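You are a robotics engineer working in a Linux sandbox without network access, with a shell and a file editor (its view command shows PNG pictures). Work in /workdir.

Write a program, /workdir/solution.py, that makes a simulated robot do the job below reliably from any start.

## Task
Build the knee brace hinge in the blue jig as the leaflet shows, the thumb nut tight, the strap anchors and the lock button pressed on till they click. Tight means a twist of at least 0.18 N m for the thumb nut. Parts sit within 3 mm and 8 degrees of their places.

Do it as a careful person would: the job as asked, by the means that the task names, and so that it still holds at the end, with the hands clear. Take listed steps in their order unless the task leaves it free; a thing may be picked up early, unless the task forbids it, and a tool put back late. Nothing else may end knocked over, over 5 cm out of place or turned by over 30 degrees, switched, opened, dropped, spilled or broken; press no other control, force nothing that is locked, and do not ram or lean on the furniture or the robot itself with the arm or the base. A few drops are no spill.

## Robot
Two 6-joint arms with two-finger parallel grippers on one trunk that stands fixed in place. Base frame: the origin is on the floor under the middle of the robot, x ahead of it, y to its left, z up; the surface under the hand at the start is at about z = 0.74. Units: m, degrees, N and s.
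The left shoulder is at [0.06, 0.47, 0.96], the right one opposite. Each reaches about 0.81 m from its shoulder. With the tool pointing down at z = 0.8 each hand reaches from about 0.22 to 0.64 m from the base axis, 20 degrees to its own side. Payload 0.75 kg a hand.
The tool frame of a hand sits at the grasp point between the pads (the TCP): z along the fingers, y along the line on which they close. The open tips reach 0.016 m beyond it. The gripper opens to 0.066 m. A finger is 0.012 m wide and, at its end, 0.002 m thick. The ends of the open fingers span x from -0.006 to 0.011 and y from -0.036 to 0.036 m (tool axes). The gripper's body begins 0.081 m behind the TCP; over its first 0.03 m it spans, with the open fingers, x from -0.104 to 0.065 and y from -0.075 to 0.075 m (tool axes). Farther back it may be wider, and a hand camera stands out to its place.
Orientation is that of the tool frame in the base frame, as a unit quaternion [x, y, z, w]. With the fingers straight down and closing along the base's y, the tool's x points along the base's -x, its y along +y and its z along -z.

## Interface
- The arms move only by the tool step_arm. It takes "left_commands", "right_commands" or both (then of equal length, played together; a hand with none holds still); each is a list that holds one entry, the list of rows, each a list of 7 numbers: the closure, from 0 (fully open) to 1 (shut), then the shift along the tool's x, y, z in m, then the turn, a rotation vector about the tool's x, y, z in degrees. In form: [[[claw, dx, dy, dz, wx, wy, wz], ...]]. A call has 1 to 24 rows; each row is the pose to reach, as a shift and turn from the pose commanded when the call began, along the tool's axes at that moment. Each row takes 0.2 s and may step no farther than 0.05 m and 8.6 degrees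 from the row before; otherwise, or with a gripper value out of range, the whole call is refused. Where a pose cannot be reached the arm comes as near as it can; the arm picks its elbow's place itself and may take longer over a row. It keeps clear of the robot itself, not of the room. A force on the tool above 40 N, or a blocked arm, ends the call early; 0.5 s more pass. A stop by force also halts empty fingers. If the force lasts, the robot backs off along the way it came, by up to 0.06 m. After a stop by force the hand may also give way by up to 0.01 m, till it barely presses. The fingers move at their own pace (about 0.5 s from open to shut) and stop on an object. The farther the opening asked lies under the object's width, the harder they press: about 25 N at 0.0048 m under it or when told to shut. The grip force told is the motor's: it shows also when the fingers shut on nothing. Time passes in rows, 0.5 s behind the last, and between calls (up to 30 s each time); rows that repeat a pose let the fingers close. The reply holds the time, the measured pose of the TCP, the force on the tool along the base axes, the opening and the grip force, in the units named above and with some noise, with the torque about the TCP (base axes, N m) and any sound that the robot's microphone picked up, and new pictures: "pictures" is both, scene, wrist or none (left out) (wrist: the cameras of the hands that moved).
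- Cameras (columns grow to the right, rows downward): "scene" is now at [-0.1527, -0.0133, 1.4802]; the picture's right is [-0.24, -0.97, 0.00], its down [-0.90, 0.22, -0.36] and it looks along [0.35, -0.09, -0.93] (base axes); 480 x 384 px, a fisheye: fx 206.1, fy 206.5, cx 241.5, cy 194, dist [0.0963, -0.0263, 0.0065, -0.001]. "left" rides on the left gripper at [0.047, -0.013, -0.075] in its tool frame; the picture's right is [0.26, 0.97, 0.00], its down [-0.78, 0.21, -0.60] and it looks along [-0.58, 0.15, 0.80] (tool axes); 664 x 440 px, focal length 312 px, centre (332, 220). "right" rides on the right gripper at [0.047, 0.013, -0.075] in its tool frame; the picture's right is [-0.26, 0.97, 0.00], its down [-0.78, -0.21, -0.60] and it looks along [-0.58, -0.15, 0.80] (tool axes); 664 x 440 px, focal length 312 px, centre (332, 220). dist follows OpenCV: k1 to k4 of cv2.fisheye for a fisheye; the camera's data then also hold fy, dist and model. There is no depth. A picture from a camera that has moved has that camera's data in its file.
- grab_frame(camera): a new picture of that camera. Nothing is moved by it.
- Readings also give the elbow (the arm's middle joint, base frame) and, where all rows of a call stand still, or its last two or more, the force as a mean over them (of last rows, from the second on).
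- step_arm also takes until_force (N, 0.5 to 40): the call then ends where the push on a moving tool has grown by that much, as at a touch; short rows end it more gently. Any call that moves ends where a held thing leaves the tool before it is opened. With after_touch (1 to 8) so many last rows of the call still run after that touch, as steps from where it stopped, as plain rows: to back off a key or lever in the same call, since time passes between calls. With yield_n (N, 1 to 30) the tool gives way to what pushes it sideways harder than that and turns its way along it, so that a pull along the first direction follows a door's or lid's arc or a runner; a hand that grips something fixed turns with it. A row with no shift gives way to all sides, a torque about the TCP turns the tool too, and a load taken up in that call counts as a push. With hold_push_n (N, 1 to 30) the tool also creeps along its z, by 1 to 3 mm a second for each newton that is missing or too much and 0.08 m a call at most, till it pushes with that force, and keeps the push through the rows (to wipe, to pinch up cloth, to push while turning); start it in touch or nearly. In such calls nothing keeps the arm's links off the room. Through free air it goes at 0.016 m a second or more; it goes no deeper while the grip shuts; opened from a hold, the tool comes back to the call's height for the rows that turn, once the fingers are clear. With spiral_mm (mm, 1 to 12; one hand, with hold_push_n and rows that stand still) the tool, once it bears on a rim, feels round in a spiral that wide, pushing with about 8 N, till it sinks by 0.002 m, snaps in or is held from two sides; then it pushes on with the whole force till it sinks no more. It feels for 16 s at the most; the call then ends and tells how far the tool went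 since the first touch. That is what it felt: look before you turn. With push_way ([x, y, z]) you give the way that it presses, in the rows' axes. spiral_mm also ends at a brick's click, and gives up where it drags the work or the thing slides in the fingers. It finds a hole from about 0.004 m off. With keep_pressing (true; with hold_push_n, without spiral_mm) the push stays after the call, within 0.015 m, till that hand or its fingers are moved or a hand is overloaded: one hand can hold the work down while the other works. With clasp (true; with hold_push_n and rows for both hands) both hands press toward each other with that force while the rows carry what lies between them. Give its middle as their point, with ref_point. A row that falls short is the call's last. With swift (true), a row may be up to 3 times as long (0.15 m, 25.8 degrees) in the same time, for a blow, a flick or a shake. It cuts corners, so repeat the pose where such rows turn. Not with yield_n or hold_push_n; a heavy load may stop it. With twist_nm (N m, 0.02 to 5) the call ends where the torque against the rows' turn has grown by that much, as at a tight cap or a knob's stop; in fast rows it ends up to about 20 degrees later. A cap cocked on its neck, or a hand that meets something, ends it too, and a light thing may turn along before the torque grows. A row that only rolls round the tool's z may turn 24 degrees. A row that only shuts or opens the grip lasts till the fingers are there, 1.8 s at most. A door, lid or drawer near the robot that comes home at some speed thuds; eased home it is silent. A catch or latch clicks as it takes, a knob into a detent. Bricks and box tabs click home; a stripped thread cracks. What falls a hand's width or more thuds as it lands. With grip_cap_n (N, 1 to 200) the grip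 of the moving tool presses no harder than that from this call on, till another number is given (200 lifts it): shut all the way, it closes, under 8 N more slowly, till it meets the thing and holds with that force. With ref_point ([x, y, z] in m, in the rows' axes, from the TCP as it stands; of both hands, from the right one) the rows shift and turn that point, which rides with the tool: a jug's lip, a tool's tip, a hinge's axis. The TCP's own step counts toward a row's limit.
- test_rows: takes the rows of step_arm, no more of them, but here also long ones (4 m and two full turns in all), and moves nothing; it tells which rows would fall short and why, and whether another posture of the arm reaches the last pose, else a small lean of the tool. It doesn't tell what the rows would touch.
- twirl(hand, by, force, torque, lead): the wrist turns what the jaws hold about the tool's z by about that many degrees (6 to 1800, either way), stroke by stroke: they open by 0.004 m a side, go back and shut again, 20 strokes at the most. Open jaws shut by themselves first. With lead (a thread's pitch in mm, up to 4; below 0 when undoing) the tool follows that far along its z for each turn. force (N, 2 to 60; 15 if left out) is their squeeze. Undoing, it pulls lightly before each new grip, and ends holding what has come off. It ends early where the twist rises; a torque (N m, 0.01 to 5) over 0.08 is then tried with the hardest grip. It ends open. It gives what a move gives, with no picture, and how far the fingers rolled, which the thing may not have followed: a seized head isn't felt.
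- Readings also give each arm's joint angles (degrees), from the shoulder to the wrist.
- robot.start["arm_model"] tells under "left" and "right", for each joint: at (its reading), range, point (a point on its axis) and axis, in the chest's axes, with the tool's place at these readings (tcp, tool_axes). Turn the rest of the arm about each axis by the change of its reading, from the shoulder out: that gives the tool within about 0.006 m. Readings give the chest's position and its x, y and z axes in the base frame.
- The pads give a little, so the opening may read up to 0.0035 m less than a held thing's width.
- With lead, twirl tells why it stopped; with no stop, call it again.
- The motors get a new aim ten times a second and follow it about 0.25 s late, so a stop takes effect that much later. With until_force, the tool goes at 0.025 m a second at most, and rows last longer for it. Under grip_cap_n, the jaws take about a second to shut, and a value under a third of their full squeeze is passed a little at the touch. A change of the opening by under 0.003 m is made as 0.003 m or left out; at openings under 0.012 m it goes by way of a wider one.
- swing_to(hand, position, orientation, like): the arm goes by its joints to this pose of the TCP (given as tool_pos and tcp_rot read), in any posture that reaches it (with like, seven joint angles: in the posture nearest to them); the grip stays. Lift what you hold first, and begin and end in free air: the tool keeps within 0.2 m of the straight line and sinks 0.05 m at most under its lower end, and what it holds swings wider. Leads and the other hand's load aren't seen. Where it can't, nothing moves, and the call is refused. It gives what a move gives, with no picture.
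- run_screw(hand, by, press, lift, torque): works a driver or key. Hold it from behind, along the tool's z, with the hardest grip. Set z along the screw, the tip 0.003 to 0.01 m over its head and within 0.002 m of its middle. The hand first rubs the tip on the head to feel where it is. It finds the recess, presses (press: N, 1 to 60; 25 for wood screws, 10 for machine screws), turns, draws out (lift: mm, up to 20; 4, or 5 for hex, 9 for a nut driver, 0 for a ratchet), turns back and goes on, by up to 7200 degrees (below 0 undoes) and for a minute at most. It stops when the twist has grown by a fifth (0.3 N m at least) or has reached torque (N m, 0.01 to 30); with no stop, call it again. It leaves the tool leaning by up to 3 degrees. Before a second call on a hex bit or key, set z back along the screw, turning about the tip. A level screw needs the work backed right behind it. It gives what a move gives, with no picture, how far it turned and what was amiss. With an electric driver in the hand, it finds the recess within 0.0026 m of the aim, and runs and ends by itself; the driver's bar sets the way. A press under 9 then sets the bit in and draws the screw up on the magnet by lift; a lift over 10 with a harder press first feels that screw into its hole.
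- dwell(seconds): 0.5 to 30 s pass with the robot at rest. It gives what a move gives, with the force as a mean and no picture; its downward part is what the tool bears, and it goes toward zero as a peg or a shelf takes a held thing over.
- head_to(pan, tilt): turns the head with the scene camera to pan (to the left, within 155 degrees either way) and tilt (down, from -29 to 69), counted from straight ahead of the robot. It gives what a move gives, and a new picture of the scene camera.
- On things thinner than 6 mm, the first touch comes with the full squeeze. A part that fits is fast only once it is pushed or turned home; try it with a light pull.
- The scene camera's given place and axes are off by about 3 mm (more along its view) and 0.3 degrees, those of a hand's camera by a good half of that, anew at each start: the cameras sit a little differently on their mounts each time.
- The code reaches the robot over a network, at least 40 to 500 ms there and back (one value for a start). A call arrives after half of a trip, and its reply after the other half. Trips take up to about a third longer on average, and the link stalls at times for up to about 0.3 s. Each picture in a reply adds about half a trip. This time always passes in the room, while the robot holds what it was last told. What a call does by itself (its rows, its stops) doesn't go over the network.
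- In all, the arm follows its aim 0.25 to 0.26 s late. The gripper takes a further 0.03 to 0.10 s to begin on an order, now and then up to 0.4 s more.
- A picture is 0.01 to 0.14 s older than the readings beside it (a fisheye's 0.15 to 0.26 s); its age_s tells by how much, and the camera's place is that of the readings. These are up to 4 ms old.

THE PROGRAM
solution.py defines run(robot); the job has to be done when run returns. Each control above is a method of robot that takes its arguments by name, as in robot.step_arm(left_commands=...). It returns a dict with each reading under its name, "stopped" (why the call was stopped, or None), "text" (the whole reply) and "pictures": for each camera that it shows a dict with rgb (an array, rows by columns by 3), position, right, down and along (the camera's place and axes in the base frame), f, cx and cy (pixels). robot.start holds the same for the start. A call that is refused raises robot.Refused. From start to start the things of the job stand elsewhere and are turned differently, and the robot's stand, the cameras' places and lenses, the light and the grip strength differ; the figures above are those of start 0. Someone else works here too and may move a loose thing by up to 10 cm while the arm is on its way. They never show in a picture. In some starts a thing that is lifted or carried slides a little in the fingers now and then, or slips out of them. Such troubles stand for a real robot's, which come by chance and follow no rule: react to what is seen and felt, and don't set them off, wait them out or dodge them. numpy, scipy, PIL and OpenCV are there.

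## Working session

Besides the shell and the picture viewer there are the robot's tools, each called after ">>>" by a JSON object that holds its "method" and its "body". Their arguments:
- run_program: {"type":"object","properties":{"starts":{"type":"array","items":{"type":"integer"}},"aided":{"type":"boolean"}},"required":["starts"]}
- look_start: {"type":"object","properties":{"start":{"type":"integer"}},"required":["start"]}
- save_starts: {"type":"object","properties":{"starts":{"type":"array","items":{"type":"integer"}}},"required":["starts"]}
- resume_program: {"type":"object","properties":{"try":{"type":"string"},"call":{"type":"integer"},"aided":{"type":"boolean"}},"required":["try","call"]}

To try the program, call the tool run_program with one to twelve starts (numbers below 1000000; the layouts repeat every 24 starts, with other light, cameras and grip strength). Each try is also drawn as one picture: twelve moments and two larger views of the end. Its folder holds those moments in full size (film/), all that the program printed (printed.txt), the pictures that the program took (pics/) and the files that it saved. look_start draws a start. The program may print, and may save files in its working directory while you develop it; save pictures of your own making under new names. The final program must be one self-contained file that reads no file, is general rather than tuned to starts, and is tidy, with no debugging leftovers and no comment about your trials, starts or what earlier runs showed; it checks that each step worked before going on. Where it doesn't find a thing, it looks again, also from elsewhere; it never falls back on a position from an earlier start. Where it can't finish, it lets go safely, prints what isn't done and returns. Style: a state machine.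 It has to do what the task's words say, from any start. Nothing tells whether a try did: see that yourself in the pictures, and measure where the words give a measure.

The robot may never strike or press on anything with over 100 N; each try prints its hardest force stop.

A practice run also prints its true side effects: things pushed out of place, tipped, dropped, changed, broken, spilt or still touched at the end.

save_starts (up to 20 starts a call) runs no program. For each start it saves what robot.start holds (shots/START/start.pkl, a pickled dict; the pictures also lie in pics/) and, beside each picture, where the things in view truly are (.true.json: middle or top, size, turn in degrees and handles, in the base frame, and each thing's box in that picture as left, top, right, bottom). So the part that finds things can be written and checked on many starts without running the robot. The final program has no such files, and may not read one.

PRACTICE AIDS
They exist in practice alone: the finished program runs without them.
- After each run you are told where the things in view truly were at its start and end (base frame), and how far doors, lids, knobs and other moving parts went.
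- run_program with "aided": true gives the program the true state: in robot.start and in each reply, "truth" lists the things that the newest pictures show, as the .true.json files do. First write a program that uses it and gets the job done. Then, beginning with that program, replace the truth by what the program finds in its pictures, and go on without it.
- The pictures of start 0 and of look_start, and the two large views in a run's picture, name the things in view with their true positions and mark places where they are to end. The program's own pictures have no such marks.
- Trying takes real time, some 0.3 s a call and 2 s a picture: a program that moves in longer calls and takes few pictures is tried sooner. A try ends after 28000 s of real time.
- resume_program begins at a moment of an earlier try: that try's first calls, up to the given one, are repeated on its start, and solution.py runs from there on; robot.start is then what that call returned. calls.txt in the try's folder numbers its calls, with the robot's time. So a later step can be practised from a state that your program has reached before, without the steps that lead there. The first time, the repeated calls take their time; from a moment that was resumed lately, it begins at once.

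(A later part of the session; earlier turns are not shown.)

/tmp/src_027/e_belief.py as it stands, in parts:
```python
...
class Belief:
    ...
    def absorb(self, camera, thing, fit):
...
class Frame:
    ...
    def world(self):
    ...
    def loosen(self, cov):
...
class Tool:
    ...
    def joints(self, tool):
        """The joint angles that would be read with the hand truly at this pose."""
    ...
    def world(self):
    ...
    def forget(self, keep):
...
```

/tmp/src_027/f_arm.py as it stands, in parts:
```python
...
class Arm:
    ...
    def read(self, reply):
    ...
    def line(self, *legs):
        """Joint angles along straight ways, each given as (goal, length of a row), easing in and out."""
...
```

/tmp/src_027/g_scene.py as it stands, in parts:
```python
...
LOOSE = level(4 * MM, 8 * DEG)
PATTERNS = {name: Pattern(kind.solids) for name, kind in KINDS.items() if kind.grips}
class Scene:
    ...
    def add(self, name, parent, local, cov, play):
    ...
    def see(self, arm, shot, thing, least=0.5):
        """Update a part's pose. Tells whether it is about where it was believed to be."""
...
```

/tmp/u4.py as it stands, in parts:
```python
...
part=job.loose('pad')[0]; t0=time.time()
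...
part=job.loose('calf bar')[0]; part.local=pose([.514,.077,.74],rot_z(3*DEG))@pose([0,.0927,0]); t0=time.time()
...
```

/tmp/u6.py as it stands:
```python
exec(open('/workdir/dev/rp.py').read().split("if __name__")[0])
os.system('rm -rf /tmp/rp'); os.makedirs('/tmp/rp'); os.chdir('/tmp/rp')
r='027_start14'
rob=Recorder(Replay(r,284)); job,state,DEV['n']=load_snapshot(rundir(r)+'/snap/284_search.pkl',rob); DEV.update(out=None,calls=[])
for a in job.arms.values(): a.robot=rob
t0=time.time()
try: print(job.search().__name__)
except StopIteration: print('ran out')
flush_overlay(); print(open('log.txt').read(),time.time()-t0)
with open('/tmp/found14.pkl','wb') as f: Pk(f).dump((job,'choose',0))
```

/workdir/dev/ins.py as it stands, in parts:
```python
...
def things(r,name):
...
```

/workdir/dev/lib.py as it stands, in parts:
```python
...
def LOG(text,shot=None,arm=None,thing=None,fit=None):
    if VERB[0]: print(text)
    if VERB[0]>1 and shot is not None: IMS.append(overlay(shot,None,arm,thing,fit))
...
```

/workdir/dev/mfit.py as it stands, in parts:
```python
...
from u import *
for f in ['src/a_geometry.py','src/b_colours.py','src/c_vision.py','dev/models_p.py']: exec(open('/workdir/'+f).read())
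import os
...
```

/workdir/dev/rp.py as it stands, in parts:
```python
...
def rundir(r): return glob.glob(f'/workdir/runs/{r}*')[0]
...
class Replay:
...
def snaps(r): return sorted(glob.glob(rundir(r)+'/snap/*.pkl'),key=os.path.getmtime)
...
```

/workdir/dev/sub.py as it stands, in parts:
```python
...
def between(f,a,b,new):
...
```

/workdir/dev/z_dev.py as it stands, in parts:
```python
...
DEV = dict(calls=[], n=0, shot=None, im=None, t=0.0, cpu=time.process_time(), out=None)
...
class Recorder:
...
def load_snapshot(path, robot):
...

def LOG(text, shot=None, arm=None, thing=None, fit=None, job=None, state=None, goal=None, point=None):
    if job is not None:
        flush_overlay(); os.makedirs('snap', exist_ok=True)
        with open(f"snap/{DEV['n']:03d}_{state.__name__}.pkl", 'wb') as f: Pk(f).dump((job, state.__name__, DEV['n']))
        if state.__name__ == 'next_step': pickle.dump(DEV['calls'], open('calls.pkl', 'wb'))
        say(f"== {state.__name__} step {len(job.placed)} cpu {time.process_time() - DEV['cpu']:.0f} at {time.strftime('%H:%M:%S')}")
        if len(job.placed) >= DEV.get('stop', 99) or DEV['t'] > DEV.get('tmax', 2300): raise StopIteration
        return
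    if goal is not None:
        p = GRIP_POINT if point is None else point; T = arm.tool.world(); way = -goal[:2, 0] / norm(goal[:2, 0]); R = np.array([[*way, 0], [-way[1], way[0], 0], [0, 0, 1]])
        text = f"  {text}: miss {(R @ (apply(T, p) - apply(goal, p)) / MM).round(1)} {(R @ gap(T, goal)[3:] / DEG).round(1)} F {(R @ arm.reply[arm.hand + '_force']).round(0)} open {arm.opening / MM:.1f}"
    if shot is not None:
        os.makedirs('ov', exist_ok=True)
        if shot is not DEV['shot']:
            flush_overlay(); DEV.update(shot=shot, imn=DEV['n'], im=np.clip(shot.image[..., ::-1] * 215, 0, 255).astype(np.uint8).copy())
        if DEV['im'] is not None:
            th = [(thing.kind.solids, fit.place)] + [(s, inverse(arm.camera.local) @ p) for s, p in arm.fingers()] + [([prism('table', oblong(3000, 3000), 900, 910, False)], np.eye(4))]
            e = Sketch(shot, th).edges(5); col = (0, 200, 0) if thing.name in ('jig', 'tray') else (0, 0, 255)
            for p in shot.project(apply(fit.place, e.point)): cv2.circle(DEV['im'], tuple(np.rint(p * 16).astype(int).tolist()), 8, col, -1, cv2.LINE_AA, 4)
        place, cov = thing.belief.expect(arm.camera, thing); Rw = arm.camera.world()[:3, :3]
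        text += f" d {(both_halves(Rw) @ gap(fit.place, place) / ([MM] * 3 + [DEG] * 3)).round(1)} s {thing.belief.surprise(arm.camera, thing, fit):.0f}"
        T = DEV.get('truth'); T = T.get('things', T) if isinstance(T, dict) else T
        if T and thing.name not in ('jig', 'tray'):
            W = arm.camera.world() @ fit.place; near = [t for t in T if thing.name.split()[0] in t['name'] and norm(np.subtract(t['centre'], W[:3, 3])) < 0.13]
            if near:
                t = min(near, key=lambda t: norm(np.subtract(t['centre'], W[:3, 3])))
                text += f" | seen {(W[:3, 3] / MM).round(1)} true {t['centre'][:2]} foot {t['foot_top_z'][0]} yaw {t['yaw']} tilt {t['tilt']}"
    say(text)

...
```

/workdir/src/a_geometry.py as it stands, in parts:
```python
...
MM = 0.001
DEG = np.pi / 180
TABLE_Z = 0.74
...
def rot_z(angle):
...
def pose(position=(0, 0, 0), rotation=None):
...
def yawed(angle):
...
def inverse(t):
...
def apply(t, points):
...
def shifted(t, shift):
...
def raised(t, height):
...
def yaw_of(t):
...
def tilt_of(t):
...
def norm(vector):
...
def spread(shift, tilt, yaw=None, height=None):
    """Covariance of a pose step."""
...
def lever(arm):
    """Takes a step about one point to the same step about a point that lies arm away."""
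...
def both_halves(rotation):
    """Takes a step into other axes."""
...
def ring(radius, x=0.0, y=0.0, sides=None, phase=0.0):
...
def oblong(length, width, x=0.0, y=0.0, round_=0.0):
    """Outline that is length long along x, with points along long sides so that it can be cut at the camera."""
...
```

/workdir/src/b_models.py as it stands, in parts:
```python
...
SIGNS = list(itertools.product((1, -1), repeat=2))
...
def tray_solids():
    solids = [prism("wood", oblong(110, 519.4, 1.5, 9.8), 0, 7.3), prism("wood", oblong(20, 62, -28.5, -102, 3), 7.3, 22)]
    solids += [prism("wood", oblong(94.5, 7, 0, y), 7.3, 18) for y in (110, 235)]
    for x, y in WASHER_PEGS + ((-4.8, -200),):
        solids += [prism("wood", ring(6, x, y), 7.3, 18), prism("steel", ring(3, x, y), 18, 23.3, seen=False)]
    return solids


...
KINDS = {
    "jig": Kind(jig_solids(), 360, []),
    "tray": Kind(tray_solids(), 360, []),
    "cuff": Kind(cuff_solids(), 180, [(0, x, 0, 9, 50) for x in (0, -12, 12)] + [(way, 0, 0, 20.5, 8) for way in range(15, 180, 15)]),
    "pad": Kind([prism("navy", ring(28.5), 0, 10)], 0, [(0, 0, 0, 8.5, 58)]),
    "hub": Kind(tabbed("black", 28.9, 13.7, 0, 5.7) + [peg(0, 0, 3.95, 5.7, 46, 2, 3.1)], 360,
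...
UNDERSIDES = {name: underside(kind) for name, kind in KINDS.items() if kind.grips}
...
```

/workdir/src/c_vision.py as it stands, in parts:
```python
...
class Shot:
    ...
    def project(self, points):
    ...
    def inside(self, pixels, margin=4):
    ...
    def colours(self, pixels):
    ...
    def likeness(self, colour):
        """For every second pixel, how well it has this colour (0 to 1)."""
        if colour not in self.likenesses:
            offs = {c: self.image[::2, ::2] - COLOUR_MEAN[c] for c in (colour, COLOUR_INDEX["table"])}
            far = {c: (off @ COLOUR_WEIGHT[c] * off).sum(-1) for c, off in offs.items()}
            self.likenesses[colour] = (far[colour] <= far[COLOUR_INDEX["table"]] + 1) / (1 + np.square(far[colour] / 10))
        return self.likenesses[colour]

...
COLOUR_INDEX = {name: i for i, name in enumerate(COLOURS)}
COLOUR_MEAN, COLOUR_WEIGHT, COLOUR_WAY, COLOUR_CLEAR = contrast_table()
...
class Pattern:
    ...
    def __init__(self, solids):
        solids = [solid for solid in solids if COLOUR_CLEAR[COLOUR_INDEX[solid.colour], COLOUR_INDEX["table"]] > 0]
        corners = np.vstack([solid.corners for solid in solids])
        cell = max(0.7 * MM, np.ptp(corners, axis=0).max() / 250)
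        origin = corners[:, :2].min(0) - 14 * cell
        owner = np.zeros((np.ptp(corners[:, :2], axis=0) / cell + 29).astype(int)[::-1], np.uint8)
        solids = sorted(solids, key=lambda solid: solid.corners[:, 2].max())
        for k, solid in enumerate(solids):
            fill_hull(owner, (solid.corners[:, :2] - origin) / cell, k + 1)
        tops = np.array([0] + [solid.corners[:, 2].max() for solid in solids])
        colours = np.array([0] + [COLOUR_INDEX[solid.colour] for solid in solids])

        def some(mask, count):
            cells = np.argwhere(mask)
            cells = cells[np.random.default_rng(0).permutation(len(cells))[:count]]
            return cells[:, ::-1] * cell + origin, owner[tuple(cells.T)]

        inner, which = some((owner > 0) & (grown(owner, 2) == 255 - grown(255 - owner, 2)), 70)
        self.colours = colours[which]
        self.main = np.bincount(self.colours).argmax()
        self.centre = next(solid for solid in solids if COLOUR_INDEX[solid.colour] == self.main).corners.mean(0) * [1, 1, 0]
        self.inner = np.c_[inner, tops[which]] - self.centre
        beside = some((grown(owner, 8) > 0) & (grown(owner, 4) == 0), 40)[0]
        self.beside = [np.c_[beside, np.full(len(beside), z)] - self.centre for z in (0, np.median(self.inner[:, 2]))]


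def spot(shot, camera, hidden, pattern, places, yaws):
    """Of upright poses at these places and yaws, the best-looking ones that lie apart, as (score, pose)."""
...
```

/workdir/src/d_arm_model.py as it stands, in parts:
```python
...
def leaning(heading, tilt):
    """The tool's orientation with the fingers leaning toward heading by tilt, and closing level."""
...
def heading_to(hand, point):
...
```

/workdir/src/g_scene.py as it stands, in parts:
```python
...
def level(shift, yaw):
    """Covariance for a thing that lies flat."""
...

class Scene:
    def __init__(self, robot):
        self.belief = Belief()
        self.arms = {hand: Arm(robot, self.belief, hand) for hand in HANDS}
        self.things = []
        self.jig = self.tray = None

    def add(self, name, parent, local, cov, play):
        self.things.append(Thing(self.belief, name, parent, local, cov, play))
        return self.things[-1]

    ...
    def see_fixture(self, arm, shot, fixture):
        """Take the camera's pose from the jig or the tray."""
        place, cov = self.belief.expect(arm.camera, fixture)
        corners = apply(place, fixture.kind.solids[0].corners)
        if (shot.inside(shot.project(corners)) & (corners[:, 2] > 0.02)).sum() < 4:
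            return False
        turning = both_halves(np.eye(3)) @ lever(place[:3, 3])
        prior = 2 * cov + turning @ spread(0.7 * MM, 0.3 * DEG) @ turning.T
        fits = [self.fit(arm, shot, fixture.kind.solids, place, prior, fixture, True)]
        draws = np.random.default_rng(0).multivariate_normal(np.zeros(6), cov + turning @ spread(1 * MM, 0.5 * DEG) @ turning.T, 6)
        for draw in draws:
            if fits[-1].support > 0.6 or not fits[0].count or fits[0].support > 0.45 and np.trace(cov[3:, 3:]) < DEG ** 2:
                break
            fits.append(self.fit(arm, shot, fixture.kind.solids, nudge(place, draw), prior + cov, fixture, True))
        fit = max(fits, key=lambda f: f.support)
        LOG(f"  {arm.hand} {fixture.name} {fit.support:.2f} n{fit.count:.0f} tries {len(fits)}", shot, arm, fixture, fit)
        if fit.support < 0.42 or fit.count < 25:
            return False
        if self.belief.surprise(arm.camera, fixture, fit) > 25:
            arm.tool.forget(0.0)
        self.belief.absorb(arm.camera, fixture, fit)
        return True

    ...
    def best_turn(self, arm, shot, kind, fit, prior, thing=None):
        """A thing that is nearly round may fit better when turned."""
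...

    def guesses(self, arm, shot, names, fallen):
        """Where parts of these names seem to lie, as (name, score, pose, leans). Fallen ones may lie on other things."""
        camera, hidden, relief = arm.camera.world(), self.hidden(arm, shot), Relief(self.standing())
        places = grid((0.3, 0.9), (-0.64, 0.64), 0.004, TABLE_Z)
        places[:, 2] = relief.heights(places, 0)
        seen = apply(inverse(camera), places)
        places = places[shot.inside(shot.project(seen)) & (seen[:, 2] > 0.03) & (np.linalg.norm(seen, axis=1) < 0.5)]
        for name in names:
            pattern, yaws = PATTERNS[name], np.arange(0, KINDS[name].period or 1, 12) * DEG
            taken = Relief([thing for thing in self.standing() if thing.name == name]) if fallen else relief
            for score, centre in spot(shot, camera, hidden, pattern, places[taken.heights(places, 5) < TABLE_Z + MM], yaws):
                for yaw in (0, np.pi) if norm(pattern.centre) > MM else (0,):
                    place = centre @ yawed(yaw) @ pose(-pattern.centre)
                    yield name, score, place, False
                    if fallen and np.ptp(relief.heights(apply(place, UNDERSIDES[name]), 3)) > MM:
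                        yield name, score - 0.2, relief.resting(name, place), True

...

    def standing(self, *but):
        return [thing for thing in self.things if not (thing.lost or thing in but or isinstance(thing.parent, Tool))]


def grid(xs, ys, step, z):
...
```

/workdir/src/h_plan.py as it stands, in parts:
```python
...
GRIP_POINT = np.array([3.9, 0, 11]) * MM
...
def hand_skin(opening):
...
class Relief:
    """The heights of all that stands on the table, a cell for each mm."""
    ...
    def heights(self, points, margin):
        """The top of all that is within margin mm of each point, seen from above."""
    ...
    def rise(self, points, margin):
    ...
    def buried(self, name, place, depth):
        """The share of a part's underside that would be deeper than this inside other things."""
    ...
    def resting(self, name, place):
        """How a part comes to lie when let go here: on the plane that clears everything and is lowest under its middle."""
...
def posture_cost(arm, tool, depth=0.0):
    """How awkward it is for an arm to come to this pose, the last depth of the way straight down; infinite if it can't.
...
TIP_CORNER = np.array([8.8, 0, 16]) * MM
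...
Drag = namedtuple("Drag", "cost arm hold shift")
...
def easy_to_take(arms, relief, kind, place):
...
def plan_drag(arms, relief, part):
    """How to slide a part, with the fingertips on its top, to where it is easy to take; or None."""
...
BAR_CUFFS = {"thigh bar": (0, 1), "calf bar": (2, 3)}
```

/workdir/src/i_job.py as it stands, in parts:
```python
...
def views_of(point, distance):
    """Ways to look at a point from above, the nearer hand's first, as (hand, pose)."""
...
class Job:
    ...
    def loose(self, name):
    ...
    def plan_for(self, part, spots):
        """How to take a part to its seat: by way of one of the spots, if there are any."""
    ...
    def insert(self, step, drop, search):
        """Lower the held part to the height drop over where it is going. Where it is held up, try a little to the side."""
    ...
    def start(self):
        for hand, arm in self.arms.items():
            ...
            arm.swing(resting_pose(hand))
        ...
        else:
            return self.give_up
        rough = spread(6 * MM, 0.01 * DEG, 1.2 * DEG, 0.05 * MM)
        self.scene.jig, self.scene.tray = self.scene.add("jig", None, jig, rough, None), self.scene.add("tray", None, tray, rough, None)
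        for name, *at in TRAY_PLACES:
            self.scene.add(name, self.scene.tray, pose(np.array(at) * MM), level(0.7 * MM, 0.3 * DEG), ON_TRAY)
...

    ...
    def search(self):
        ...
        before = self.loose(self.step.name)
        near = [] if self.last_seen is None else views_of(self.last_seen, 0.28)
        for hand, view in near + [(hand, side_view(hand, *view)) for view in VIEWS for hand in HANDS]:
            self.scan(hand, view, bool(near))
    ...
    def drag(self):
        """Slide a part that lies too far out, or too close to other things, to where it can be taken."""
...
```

```bash
cd /workdir; python3 - <<'E'
import cv2,numpy as np
ims=[cv2.imread(f'/workdir/runs/{r}/ov/{n}.jpg') for r,n in (('027_start15','276'),('027_start15','291'),('027_start14','273'),('027_start14','275'))]
cv2.imwrite('/tmp/a.png',np.vstack([np.hstack(ims[:2]),np.hstack(ims[2:])]))
E
cat > /tmp/u8.py <<'E'
exec(open('/workdir/dev/rp.py').read().split("if __name__")[0])
os.chdir('/tmp/rp')
for s in (10,11,12,13,14,15,16,18,19):
  for f in snaps(f'027_start{s}'):
    if 'pick' in f:
        job,st,n=load_snapshot(f,None)
        if job.part.name=='calf bar':
            T=inverse(job.scene.tray.world()); p=job.plan; tool=p.start@p.hold; R=Relief(job.scene.standing(job.part)); pts=apply(tool,hand_skin(p.opening))
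            print(s,n,p.arm.hand,'tilt',round(180-tilt_of(p.hold)/DEG),'grip',(apply(p.hold,GRIP_POINT)/MM).round(1),'corner in tray',(apply(T@tool,TIP_CORNER)/MM).round(1),'rise',[round(R.rise(pts,m)/MM,1) for m in (1,3,5)],(p.arm.tool.joints(tool)/DEG).round())
E
python3 /tmp/u8.py
```

```text
10 269 right tilt 43 grip [   0.  -125.     2.5] corner in tray [-26.2 124.8  13.5] rise [np.float64(-2.5), np.float64(-1.1), np.float64(-0.4)] [ 54.  76.  37.  39.  33. -55.]
11 266 right tilt 43 grip [   0.  -160.     2.5] corner in tray [-26.2  89.8  13.5] rise [np.float64(-6.0), np.float64(-6.0), np.float64(-6.0)] [ 53.  74.  40.  42.  37. -63.]
12 233 right tilt 39 grip [   0.  -160.     2.5] corner in tray [-26.2  89.3  13.5] rise [np.float64(-6.0), np.float64(-6.0), np.float64(-6.0)] [ 52.  72.  43.  38.  39. -65.]
13 271 right tilt 47 grip [   0.  -125.     2.5] corner in tray [-26.2 125.3  13.5] rise [np.float64(-1.8), np.float64(-0.6), np.float64(0.1)] [ 52.  77.  37.  51.  37. -67.]
13 290 right tilt 43 grip [   0.  -135.     2.5] corner in tray [ 3.4 92.7 13.5] rise [np.float64(-5.9), np.float64(-5.9), np.float64(-2.0)] [ 47.  77.  35.  47.  45. -68.]
14 269 right tilt 43 grip [   0.  -125.     2.5] corner in tray [-26.2 124.8  13.5] rise [np.float64(-2.5), np.float64(-1.1), np.float64(-0.4)] [ 55.  78.  33.  32.  35. -55.]
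15 273 right tilt 39 grip [   0.  -160.     2.5] corner in tray [-26.2  89.3  13.5] rise [np.float64(-6.0), np.float64(-6.0), np.float64(-6.0)] [ 51.  73.  41.  36.  43. -65.]
16 269 right tilt 43 grip [   0.  -125.     2.5] corner in tray [-26.2 124.8  13.5] rise [np.float64(-2.5), np.float64(-1.1), np.float64(-0.4)] [ 53.  76.  37.  40.  37. -61.]
18 247 right tilt 39 grip [   0.  -160.     2.5] corner in tray [-26.2  89.3  13.5] rise [np.float64(-6.0), np.float64(-6.0), np.float64(-6.0)] [ 51.  75.  36.  34.  43. -63.]
19 284 right tilt 43 grip [   0.  -125.     2.5] corner in tray [-26.2 124.8  13.5] rise [np.float64(-2.2), np.float64(-1.1), np.float64(-0.4)] [ 51.  76.  36.  44.  41. -66.]
```

View /tmp/a.png

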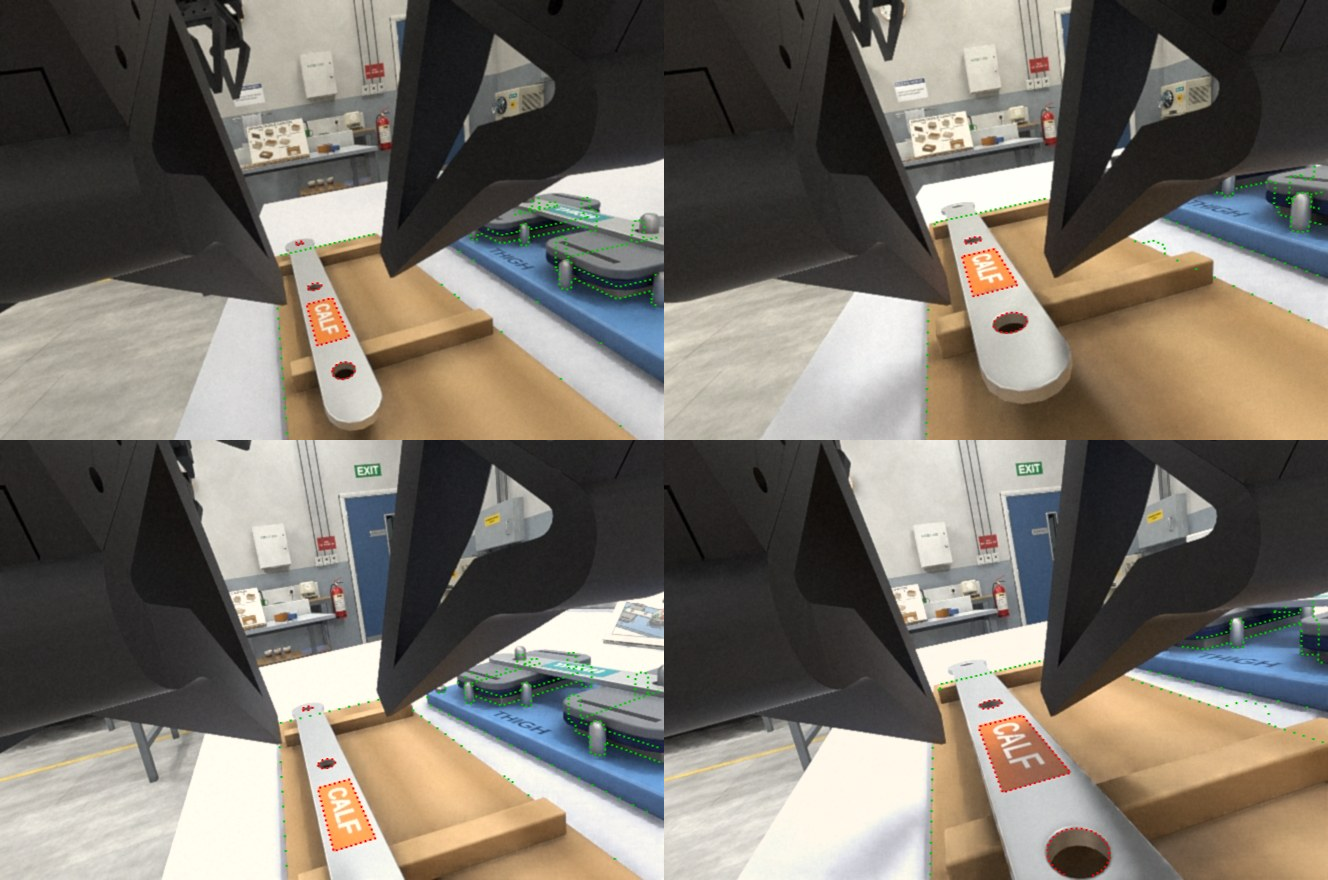

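```bash
cd /workdir; cat > /tmp/u9.py <<'E'
exec(open('/workdir/dev/rp.py').read().split("if __name__")[0])
os.makedirs('/tmp/rp',exist_ok=True); os.chdir('/tmp/rp')
outs=[]
def rect(job,arm,shot,z):
    xs,ys=np.arange(-70,70,.33),np.arange(290,-260,-.33)
    P=np.dstack([*np.meshgrid(xs,ys),np.full((len(ys),len(xs)),z)])*MM
    V=inverse(arm.camera.world())@job.scene.tray.world()
    im=np.clip(shot.colours(shot.project(apply(V,P)))[...,::-1]*215,0,255).astype(np.uint8).copy()
    for s in KINDS['tray'].solids[1:]:
        h=cv2.convexHull(np.c_[(s.corners[:,0]/MM+70)/.33,(290-s.corners[:,1]/MM)/.33].astype(np.int32)); cv2.polylines(im,[h],True,(0,200,0),1)
    for y in range(-250,290,25): cv2.putText(im,str(y),(0,int((290-y)/.33)),0,.4,(0,0,255)); cv2.line(im,(30,int((290-y)/.33)),(45,int((290-y)/.33)),(0,0,255))
    return im
_ph=Scene.photograph
def ph(sc,arm):
    shot=_ph(sc,arm); outs.append(rect(job,arm,shot,18)[:900]); raise StopIteration
Scene.photograph=ph
for r,sn in (('027_start15','273_pick'),('027_start14','269_pick'),('027_start13','284_search')):
    rob=Recorder(Replay(r,int(sn[:3]))); job,state,DEV['n']=load_snapshot(rundir(r)+f'/snap/{sn}.pkl',rob)
    try: getattr(job,state)()
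    except StopIteration: pass
cv2.imwrite('/tmp/a.png',np.hstack(outs))
E
python3 /tmp/u9.py
```

```text
(no output)
```

View /tmp/a.png

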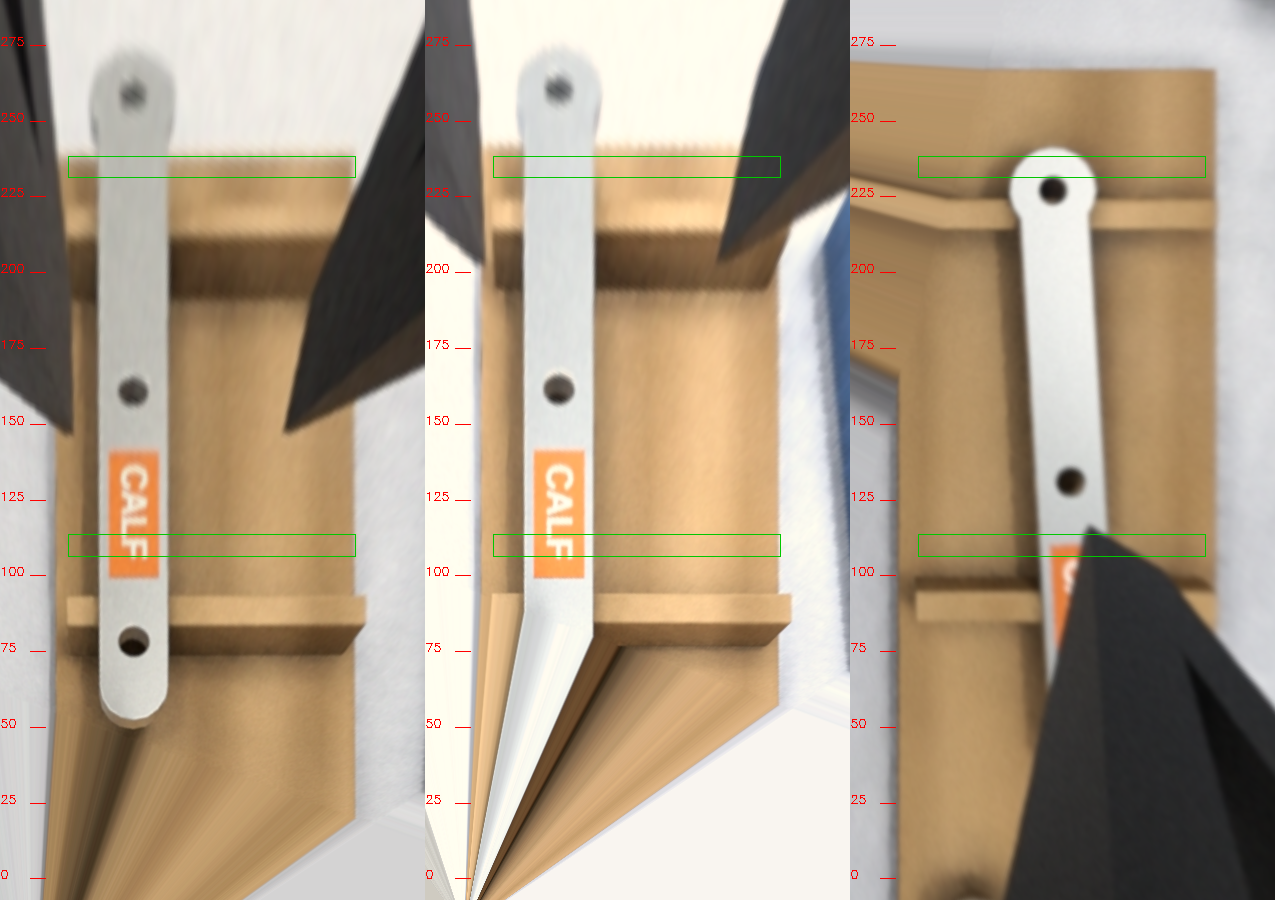

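```bash
cd /workdir; python3 - <<'E'
import sys; sys.path.insert(0,'/workdir/dev'); from sub import *
sub('b_models','oblong(94.5, 7, 0, y), 7.3, 18) for y in (110, 235)','oblong(99, 10, 1.5, y), 7.3, 18) for y in (89.5, 219.5)')
s=open('/tmp/u9.py').read()
s=s.replace("outs.append(rect(job,arm,shot,18)[:900])","outs.append(rect(job,arm,shot,Z)[800:1620])")
s=s[:s.index("for r,sn in")]+'''
r='027_start16'; P=[f for f in snaps(r) if 'pick' in f]
for f in P:
    job,state,n=load_snapshot(f,None)
    if job.part.name not in ('washer','plate','red pin'): continue
    if job.part.name=='washer' and len(job.placed)==6: continue
    rob=Recorder(Replay(r,n)); job,state,DEV['n']=load_snapshot(f,rob); Z=22 if 'pin' in job.part.name else 18
    try: getattr(job,state)()
    except StopIteration: pass
cv2.imwrite('/tmp/a.png',np.hstack(outs))
'''
open('/tmp/u10.py','w').write(s)
E
python3 /tmp/u10.py
```

```text
(no output)
```

View /tmp/a.png

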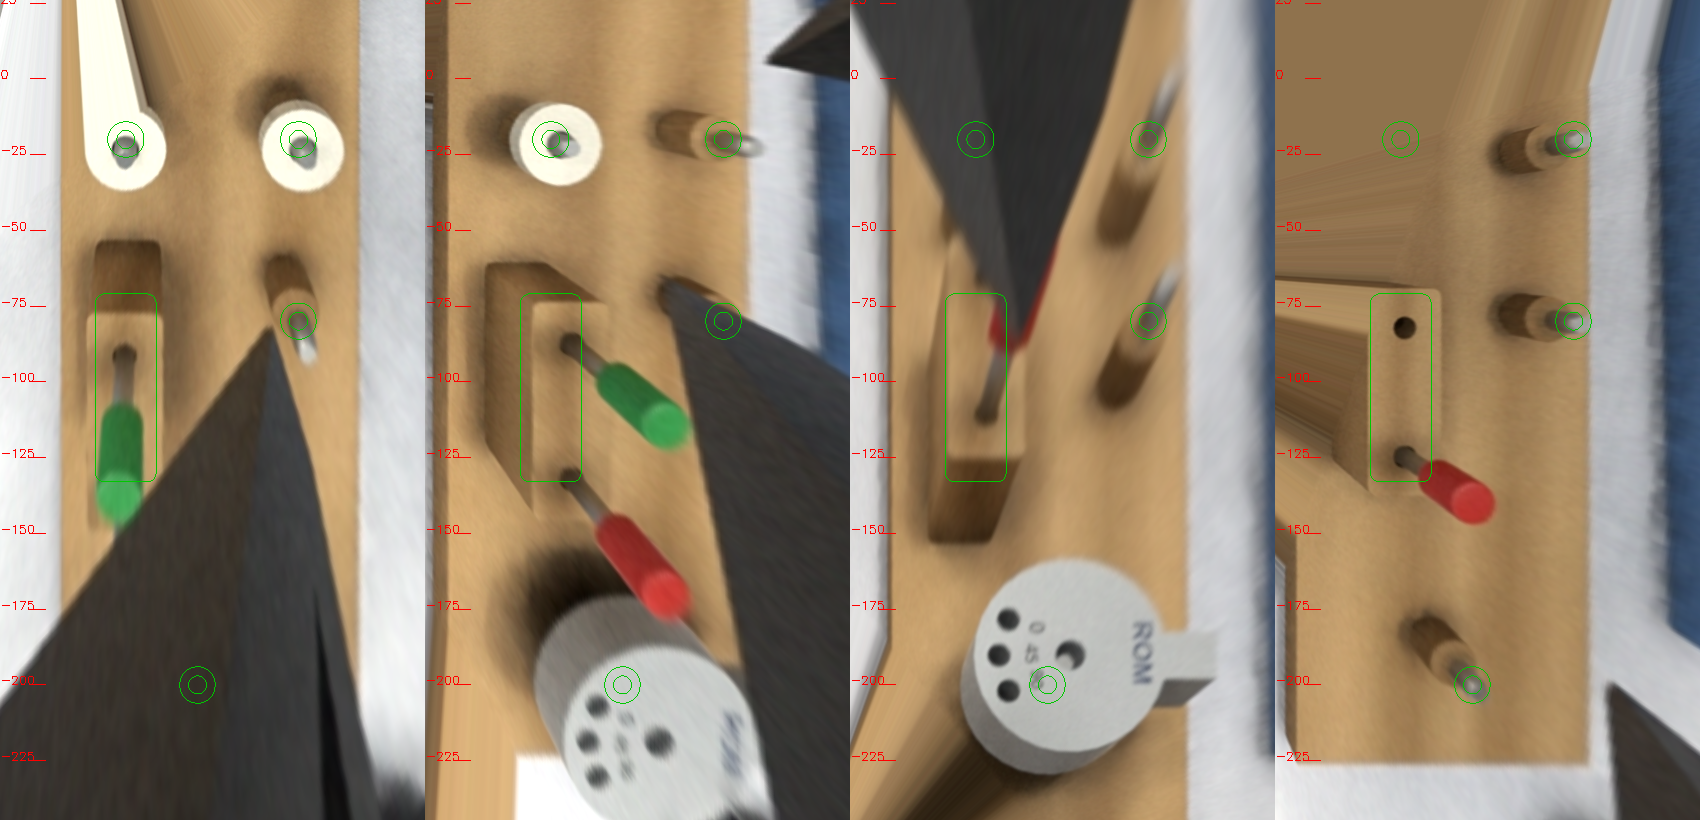

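```bash
cd /workdir; cat > /tmp/e4.py <<'E'
import sys; sys.path.insert(0,'/workdir/dev'); from sub import *
sub('b_models','oblong(20, 62, -28.5, -102, 3), 7.3, 22)','oblong(22, 64, -28.5, -102), 7.3, 23)')
sub('b_models','ring(3, x, y), 18, 23.3, seen=False','ring(2.8, x, y), 18, 26, seen=False')
sub('g_scene','''            arm.tool.forget(0.0)
''','''            arm.tool.forget(0.0)
            fixture.loosen(fixture.play)
''')
sub('i_job','''        rough = spread(6 * MM, 0.01 * DEG, 1.2 * DEG, 0.05 * MM)
        self.scene.jig, self.scene.tray = self.scene.add("jig", None, jig, rough, None), self.scene.add("tray", None, tray, rough, None)
''','''        rough, play = spread(6 * MM, 0.01 * DEG, 1.2 * DEG, 0.05 * MM), spread(1.5 * MM, 0, 0.4 * DEG, 0)
        self.scene.jig, self.scene.tray = self.scene.add("jig", None, jig, rough, play), self.scene.add("tray", None, tray, rough, play)
''')
between('c_vision','''        """For every second pixel, how well it has''','''        return self.likenesses[colour]''','''        """For every second pixel, how well it has this colour (0 to 1) rather than that of the table or the tray."""
        if colour not in self.likenesses:
            offs = {c: self.image[::2, ::2] - COLOUR_MEAN[c] for c in (colour, COLOUR_INDEX["table"], COLOUR_INDEX["wood"])}
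            far = {c: (off @ COLOUR_WEIGHT[c] * off).sum(-1) for c, off in offs.items()}
            self.likenesses[colour] = (far[colour] <= np.min(list(far.values()), 0) + 1) / (1 + np.square(far[colour] / 10))
''')
between('g_scene','    def guesses(','    def standing(','''    def spots(self, arm, shot, name, fallen):
        """Where the centre of such a part seems to lie, as (score, pose). A fallen one may lie on other things."""
        camera, places = arm.camera.world(), grid((0.3, 0.9), (-0.64, 0.64), 0.004, TABLE_Z)
        places[:, 2] = Relief(self.standing()).heights(places, 0)
        seen = apply(inverse(camera), places)
        taken = Relief([thing for thing in self.standing() if thing.name == name or not fallen]).heights(places, 5) > TABLE_Z + MM
        places = places[shot.inside(shot.project(seen)) & (seen[:, 2] > 0.03) & (np.linalg.norm(seen, axis=1) < 0.5) & ~taken]
        return spot(shot, camera, self.hidden(arm, shot), PATTERNS[name], places, np.arange(0, KINDS[name].period or 1, 12) * DEG)

    def make_out(self, arm, shot, name, centre, fallen):
        """The way of lying about this centre that explains most of the picture; or None."""
        kind, offset, camera, relief = KINDS[name], PATTERNS[name].centre, arm.camera.world(), Relief(self.standing())
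        view, finds = inverse(camera), []
        for yaw, leans in itertools.product((0, np.pi) if norm(offset) > MM else (0,), (False, True)):
            place = centre @ yawed(yaw) @ pose(-offset)
            if leans and not (fallen and np.ptp(relief.heights(apply(place, UNDERSIDES[name]), 3)) > MM):
                continue
            axes = both_halves(view[:3, :3]) @ lever(-place[:3, :3] @ offset)
            prior = axes @ (spread(5 * MM, 0.7 * DEG, 8 * DEG, 1.5 * MM) + leans * LEANING) @ axes.T
            fit = self.fit(arm, shot, kind.solids, view @ (relief.resting(name, place) if leans else place), prior)
            if name in NEARLY_ROUND and fit.support > 0.5:
                fit = self.best_turn(arm, shot, kind, fit, prior)
            seen = camera @ fit.place
            find = Find(name, seen if leans else pose([*seen[:2, 3], place[2, 3]], rot_z(yaw_of(seen))), leans, fit)
            LOG(f"  ? {name} {find.place[:3, 3].round(3)} yaw {yaw_of(seen) / DEG:.0f} leans {leans} support {fit.support:.2f} n{fit.count:.0f} room {has_room(relief, find)}" if fit.support > 0.5 else None)
            if fit.support > 0.6 and has_room(relief, find):
                finds.append(find)
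        return max(finds, key=lambda find: find.fit.count * (find.fit.support - 0.1 * find.leans), default=None)

    def discover(self, arm, shot, names, fallen):
        """Parts of these names that lie in plain view, best first."""
        hidden, finds = self.hidden(arm, shot), []
        for name in names:
            for score, centre in self.spots(arm, shot, name, fallen):
                if find := self.make_out(arm, shot, name, centre, fallen):
                    outline = shot.project(apply(find.fit.place, np.vstack([solid.corners for solid in KINDS[name].solids])))
                    cells = np.clip(outline / 2, 0, np.array(hidden.shape[::-1]) - 1).astype(int)
                    plain = np.mean(shot.inside(outline) & ~hidden[cells[:, 1], cells[:, 0]])
                    LOG(f"    score {score:.2f} plain {plain:.2f}")
                    if plain > (0.7 if find.fit.support > 0.9 else 0.8):
                        finds.append((find.fit.support + 0.3 * score, find))
        return [find for _, find in sorted(finds, key=lambda entry: -entry[0])]

    def take_stock(self, arm, shot, wanted, fallen=False):
        """Add to the known things those of the wanted names (a list, with repeats) that this shot shows."""
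        wanted = list(wanted)
        for thing in self.things:
            if thing.lost and thing.name in wanted and self.see(arm, shot, thing, 0.65):
                thing.lost = False
                wanted.remove(thing.name)
        for find in self.discover(arm, shot, set(wanted), fallen):
            if find.name in wanted and has_room(Relief(self.standing()), find):
                wanted.remove(find.name)
                thing = self.add(find.name, None, find.place, level(0.02, 10 * DEG) + find.leans * LEANING, LEANING if find.leans else LOOSE)
                self.belief.absorb(arm.camera, thing, find.fit)
                LOG(f"  + {find.name} {thing.world()[:3, 3].round(3)} {yaw_of(thing.world()) / DEG:.0f} leans {find.leans} {tilt_of(thing.world()) / DEG:.0f}", shot, arm, thing, find.fit)

''')
sub('g_scene','''

class Scene:''','''Find = namedtuple("Find", "name place leans fit")


def has_room(relief, find):
    return relief.buried(find.name, find.place, 5 * MM if find.leans else 2 * MM) < 0.12


class Scene:''')
sub('i_job','''        near = [] if self.last_seen is None else views_of(self.last_seen, 0.28)
''','''        near = [] if self.last_seen is None else views_of(self.last_seen, 0.28) + views_of(self.last_seen + [0.06, 0, 0], 0.28)
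''')
E
python3 /tmp/e4.py; sed -i 's/^def LOG(text, shot=None, arm=None, thing=None, fit=None, job=None, state=None, goal=None, point=None):/&\n    if text is None: return/' dev/z_dev.py; sed -i 's/    if VERB\[0\]: print(text)/    if VERB[0] and text: print(text)/' dev/lib.py
sed -i 's/^t0=time.time()/t0=time.time(); job.scene.tray.play=job.scene.jig.play=spread(1.5*MM,0,.4*DEG,0)/' /tmp/u6.py; python3 /tmp/u6.py | grep -v "heal\|0.00 n0\| jig" | cut -c1-170; ls dev/*.py | tr '\n' ' '
```

```text
choose
[287  496.5]   left tray 0.95 n59 tries 1 d [-2.9 -0.6 -0.2 -0.2  1.   0.7] s 197
[291  533.6]   right tray 0.94 n29 tries 1 d [-1.   0.2 -0.1  0.   0.   0. ] s 0
[297  544.9]   left tray 0.96 n52 tries 1 d [ 0.1 -0.1 -0.4 -0.   0.1  0.1] s 0
[297  544.9]   left calf bar 0.02 n2 d [ -0.8  14.3  -0.    0.   -0.  -33.7] s 156
[305  561.0]   left tray 0.88 n28 tries 1 d [-0.2 -0.3  0.3 -0.1  0.1  0. ] s 0
[313  576.0]   left tray 0.92 n22 tries 1 d [-1.1  0.3 -0.8  0.1  0.1 -0.1] s 1
[325  600.8]   left tray 0.96 n95 tries 1 d [ 0.2 -0.  -0.1 -0.   0.   0.1] s 0
[325  600.8]   left calf bar 0.02 n4 d [-3.5  4.3 -0.  -0.  -0.  -8.7] s 13
[325  600.8]   ? calf bar [ 0.519 -0.101  0.74 ] yaw -178 leans False support 0.85 n40 room True
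[325  600.8]   ? calf bar [0.51  0.169 0.74 ] yaw 2 leans False support 0.93 n39 room True
[325  600.8]     score 0.39 plain 1.00
[325  600.8]   + calf bar [0.51  0.169 0.74 ] 2 leans False 0 d [-0.1 -0.1  0.1  0.1 -0.1  0.1] s 0 | seen [510.  169.  740.1] true [0.514, 0.077] foot 0.74 yaw -87.0 til
 2.952376127243042
dev/armerr.py dev/armerr2.py dev/ba0.py dev/base0.py dev/bias.py dev/brief.py dev/build.py dev/colours.py dev/dyn.py dev/dyn2.py dev/dyn3.py dev/dyn4.py dev/dyn5.py dev/dyn6.py dev/fake.py dev/fit_finger.py dev/fit_model.py dev/held.py dev/ins.py dev/joints.py dev/jq.py dev/lib.py dev/mfit.py dev/models_p.py dev/mont.py dev/ov.py dev/rp.py dev/sub.py dev/t_creep.py dev/t_plan.py dev/t_scene.py dev/t_start.py dev/tr.py dev/u.py dev/x_force.py dev/x_shim.py dev/z_dev.py dev/zoom.py 
```

```bash
cd /workdir; cat > /tmp/e5.py <<'E'
import sys; sys.path.insert(0,'/workdir/dev'); from sub import *
sub('c_vision','''if COLOUR_CLEAR[COLOUR_INDEX[solid.colour], COLOUR_INDEX["table"]] > 0]''','''if solid.colour not in ("alu", "hole")]''')
sub('g_scene','''        return spot(shot, camera, self.hidden(arm, shot), PATTERNS[name], places, np.arange(0, KINDS[name].period or 1, 12) * DEG)
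''','''        yaws = np.arange(-84, 85, 12) if name in BAR_CUFFS else np.arange(0, KINDS[name].period or 1, 12)
        return spot(shot, camera, self.hidden(arm, shot), PATTERNS[name], places, yaws * DEG)
''')
between('g_scene','''        view, finds = inverse(camera), []
        for yaw, leans''','''            fit = self.fit(arm, shot, kind.solids, view @ (relief''','''        view, place, finds = inverse(camera), centre @ pose(-offset), []
        axes = both_halves(view[:3, :3]) @ lever(-place[:3, :3] @ offset)
        uneven = np.ptp(relief.heights(apply(place, UNDERSIDES[name]), 3)) > MM
        for leans in (False, True) if fallen and uneven else (False,):
            prior = axes @ (spread(5 * MM, 0.7 * DEG, 8 * DEG, 1.5 * MM) + leans * LEANING) @ axes.T
''')
sub('g_scene','"""The way of lying about this centre that explains most of the picture; or None."""','"""How a part lies about this centre, flat or leaning on something; or None."""')
E
python3 /tmp/e5.py;  python3 /tmp/u6.py | grep -v "heal\|0.00 n0\| jig\|tray" | cut -c1-170
cat > /tmp/u11.py <<'E'
exec(open('/workdir/dev/rp.py').read().split("if __name__")[0])
os.chdir('/tmp/rp')
job,st,n=load_snapshot('/tmp/found14.pkl',None); part=job.loose('calf bar')[0]; t0=time.time()
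R=Relief(job.scene.standing(part)); print(part.world()[:3,3],yaw_of(part.world())/DEG,R.buried('calf bar',part.world(),2*MM), job.plan_for(part,[]))
d=plan_drag(job.arms.values(),R,part); print(time.time()-t0)
if d: print(d.cost,d.arm.hand,d.shift,apply(d.hold,TIP_CORNER),180-tilt_of(d.hold)/DEG,d.arm.tool.joints(part.world()@d.hold)/DEG)
for dx in (0,-.003,-.006,-.009):
  print([ (round(R.buried('calf bar',P,2*MM),2), easy_to_take(job.arms.values(),R,part.kind,P)) for dy in (0,-.04,-.08,-.12,-.16,-.2) for P in [shifted(part.world(),[dx,dy,0])]])
E
python3 /tmp/u11.py
```

```text
choose
[297  544.9]   left calf bar 0.02 n2 d [ -0.8  14.3  -0.    0.   -0.  -33.7] s 156
[325  600.8]   left calf bar 0.02 n4 d [-3.5  4.3 -0.  -0.  -0.  -8.7] s 13
[325  600.8]   ? calf bar [0.51  0.169 0.74 ] yaw 2 leans False support 0.93 n39 room True
[325  600.8]   ? calf bar [0.51  0.169 0.74 ] yaw 2 leans True support 0.93 n39 room True
[325  600.8]     score 0.42 plain 1.00
[325  600.8]   + calf bar [0.51  0.169 0.74 ] 2 leans False 0 d [-0.  -0.1  0.   0.1 -0.   0.1] s 0 | seen [510.1 169.  740. ] true [0.514, 0.077] foot 0.74 yaw -87.0 til
 2.8830580711364746
[0.5101 0.1691 0.74  ] 2.243382524129411 0.0 None
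0.1440443992614746
[(np.float64(0.0), False), (np.float64(0.0), False), (np.float64(0.0), False), (np.float64(0.0), False), (np.float64(0.0), False), (np.float64(0.0), False)]
[(np.float64(0.02), False), (np.float64(0.0), False), (np.float64(0.0), False), (np.float64(0.0), False), (np.float64(0.0), False), (np.float64(0.0), False)]
[(np.float64(0.04), False), (np.float64(0.02), False), (np.float64(0.0), False), (np.float64(0.0), False), (np.float64(0.0), False), (np.float64(0.0), False)]
[(np.float64(0.07), False), (np.float64(0.03), False), (np.float64(0.01), True), (np.float64(0.0), False), (np.float64(0.0), True), (np.float64(0.0), False)]
```

```bash
cd /workdir; cat > /tmp/e6.py <<'E'
import sys; sys.path.insert(0,'/workdir/dev'); from sub import *
between('h_plan','def plan_drag(','''

# ------------------------------------------------------------''','''def plan_drag(arms, relief, part):
    """How to slide a part the shortest way, with the fingertips on its top, to where it is easy to take; or None."""
    start, own, skin = part.world(), Relief([part]), hand_skin(0)
    under = apply(start, UNDERSIDES[part.name])
    middle, jammed = under.mean(0), max(0.02, relief.buried(part.name, start, 2 * MM))
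    ends = [rot_z(yaw_of(start)) @ [x * s, y * t, 0] * MM for x in (0, 12, 25, 45) for y in (0, 20, 45, 80, 120, 160) for s, t in SIGNS]
    for end in sorted(np.unique(ends, axis=0), key=norm)[1:]:
        shifts, way, drags = np.linspace(0, end, 8), end / norm(end), []
        if (any(relief.buried(part.name, shifted(start, shift), 2 * MM) > jammed for shift in shifts)
                or not easy_to_take(arms, relief, part.kind, shifted(start, end))):
            continue
        front = ((under - middle) @ way).max()
        for share, arm, swivel, tilt in itertools.product((0, 0.4, 0.74), arms, range(-60, 61, 15), range(15, 60, 4)):
            spot = middle + share * front * way
            spot[2] = own.heights(spot[None], 0)[0]
            tool = pose(spot, leaning(heading_to(arm.hand, spot) + swivel * DEG, tilt * DEG)) @ pose(-TIP_CORNER)
            cost = posture_cost(arm, tool) + posture_cost(arm, shifted(tool, end)) - 3 * share
            topples = 0.55 * (spot - middle)[2] + 1.5 * MM > (1 - share) * front
            points = apply(raised(tool, 1 * MM), skin)
            if cost < np.inf and not topples and own.rise(points, 3) < 0 and all(relief.rise(points + shift, 3) < 0 for shift in shifts):
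                drags.append(Drag(cost, arm, inverse(start) @ tool, end + 3 * MM * way))
        if drags:
            return min(drags, key=lambda drag: drag.cost)
    return None
''')
E
python3 /tmp/e6.py; python3 /tmp/u11.py | head -4; python3 /tmp/u4.py | head -1; sed -n '/^def plan_drag/,/^Step =/p' src/h_plan.py | tail -16
```

```text
[0.5101 0.1691 0.74  ] 2.243382524129411 0.0 None
0.5807342529296875
-0.9070334981408502 left [-0.0092 -0.0834  0.    ] [-0.0061 -0.1303  0.004 ] 31.00174353986813 [43.1261 62.6974 60.9274  1.7185 26.2448 -1.3248]
[(np.float64(0.0), False), (np.float64(0.0), False), (np.float64(0.0), False), (np.float64(0.0), False), (np.float64(0.0), False), (np.float64(0.0), False)]
0.2986443042755127 4.46494688239694 left [-0.0278 -0.0034  0.    ] [-0.021  -0.0004  0.01  ] 51.005860639990686 [ 14.9552  81.1332  31.4567 -40.873   24.0181  50.2602]
            points = apply(raised(tool, 1 * MM), skin)
            if cost < np.inf and not topples and own.rise(points, 3) < 0 and all(relief.rise(points + shift, 3) < 0 for shift in shifts):
                drags.append(Drag(cost, arm, inverse(start) @ tool, end + 3 * MM * way))
        if drags:
            return min(drags, key=lambda drag: drag.cost)
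    return None


# ---------------------------------------------------------------- the leaflet

# A part's seat (mm): x and y in the frame of the part of step `on` (None: the jig), and z over the table.
# gate: how high above its seat it first meets a pin or a hole. within: how well it has to be in line there.
# short: how far short of that to aim, since a soft arm slides away from the robot on what it touches.
# askew: by how many degrees the part may lean and still go on.
# fall: from how far above its seat it may be left to slide down. home: how much lower it is then screwed or pressed.
Step = namedtuple("Step", "name on x y z gate within short askew fall home", defaults=[0])
```

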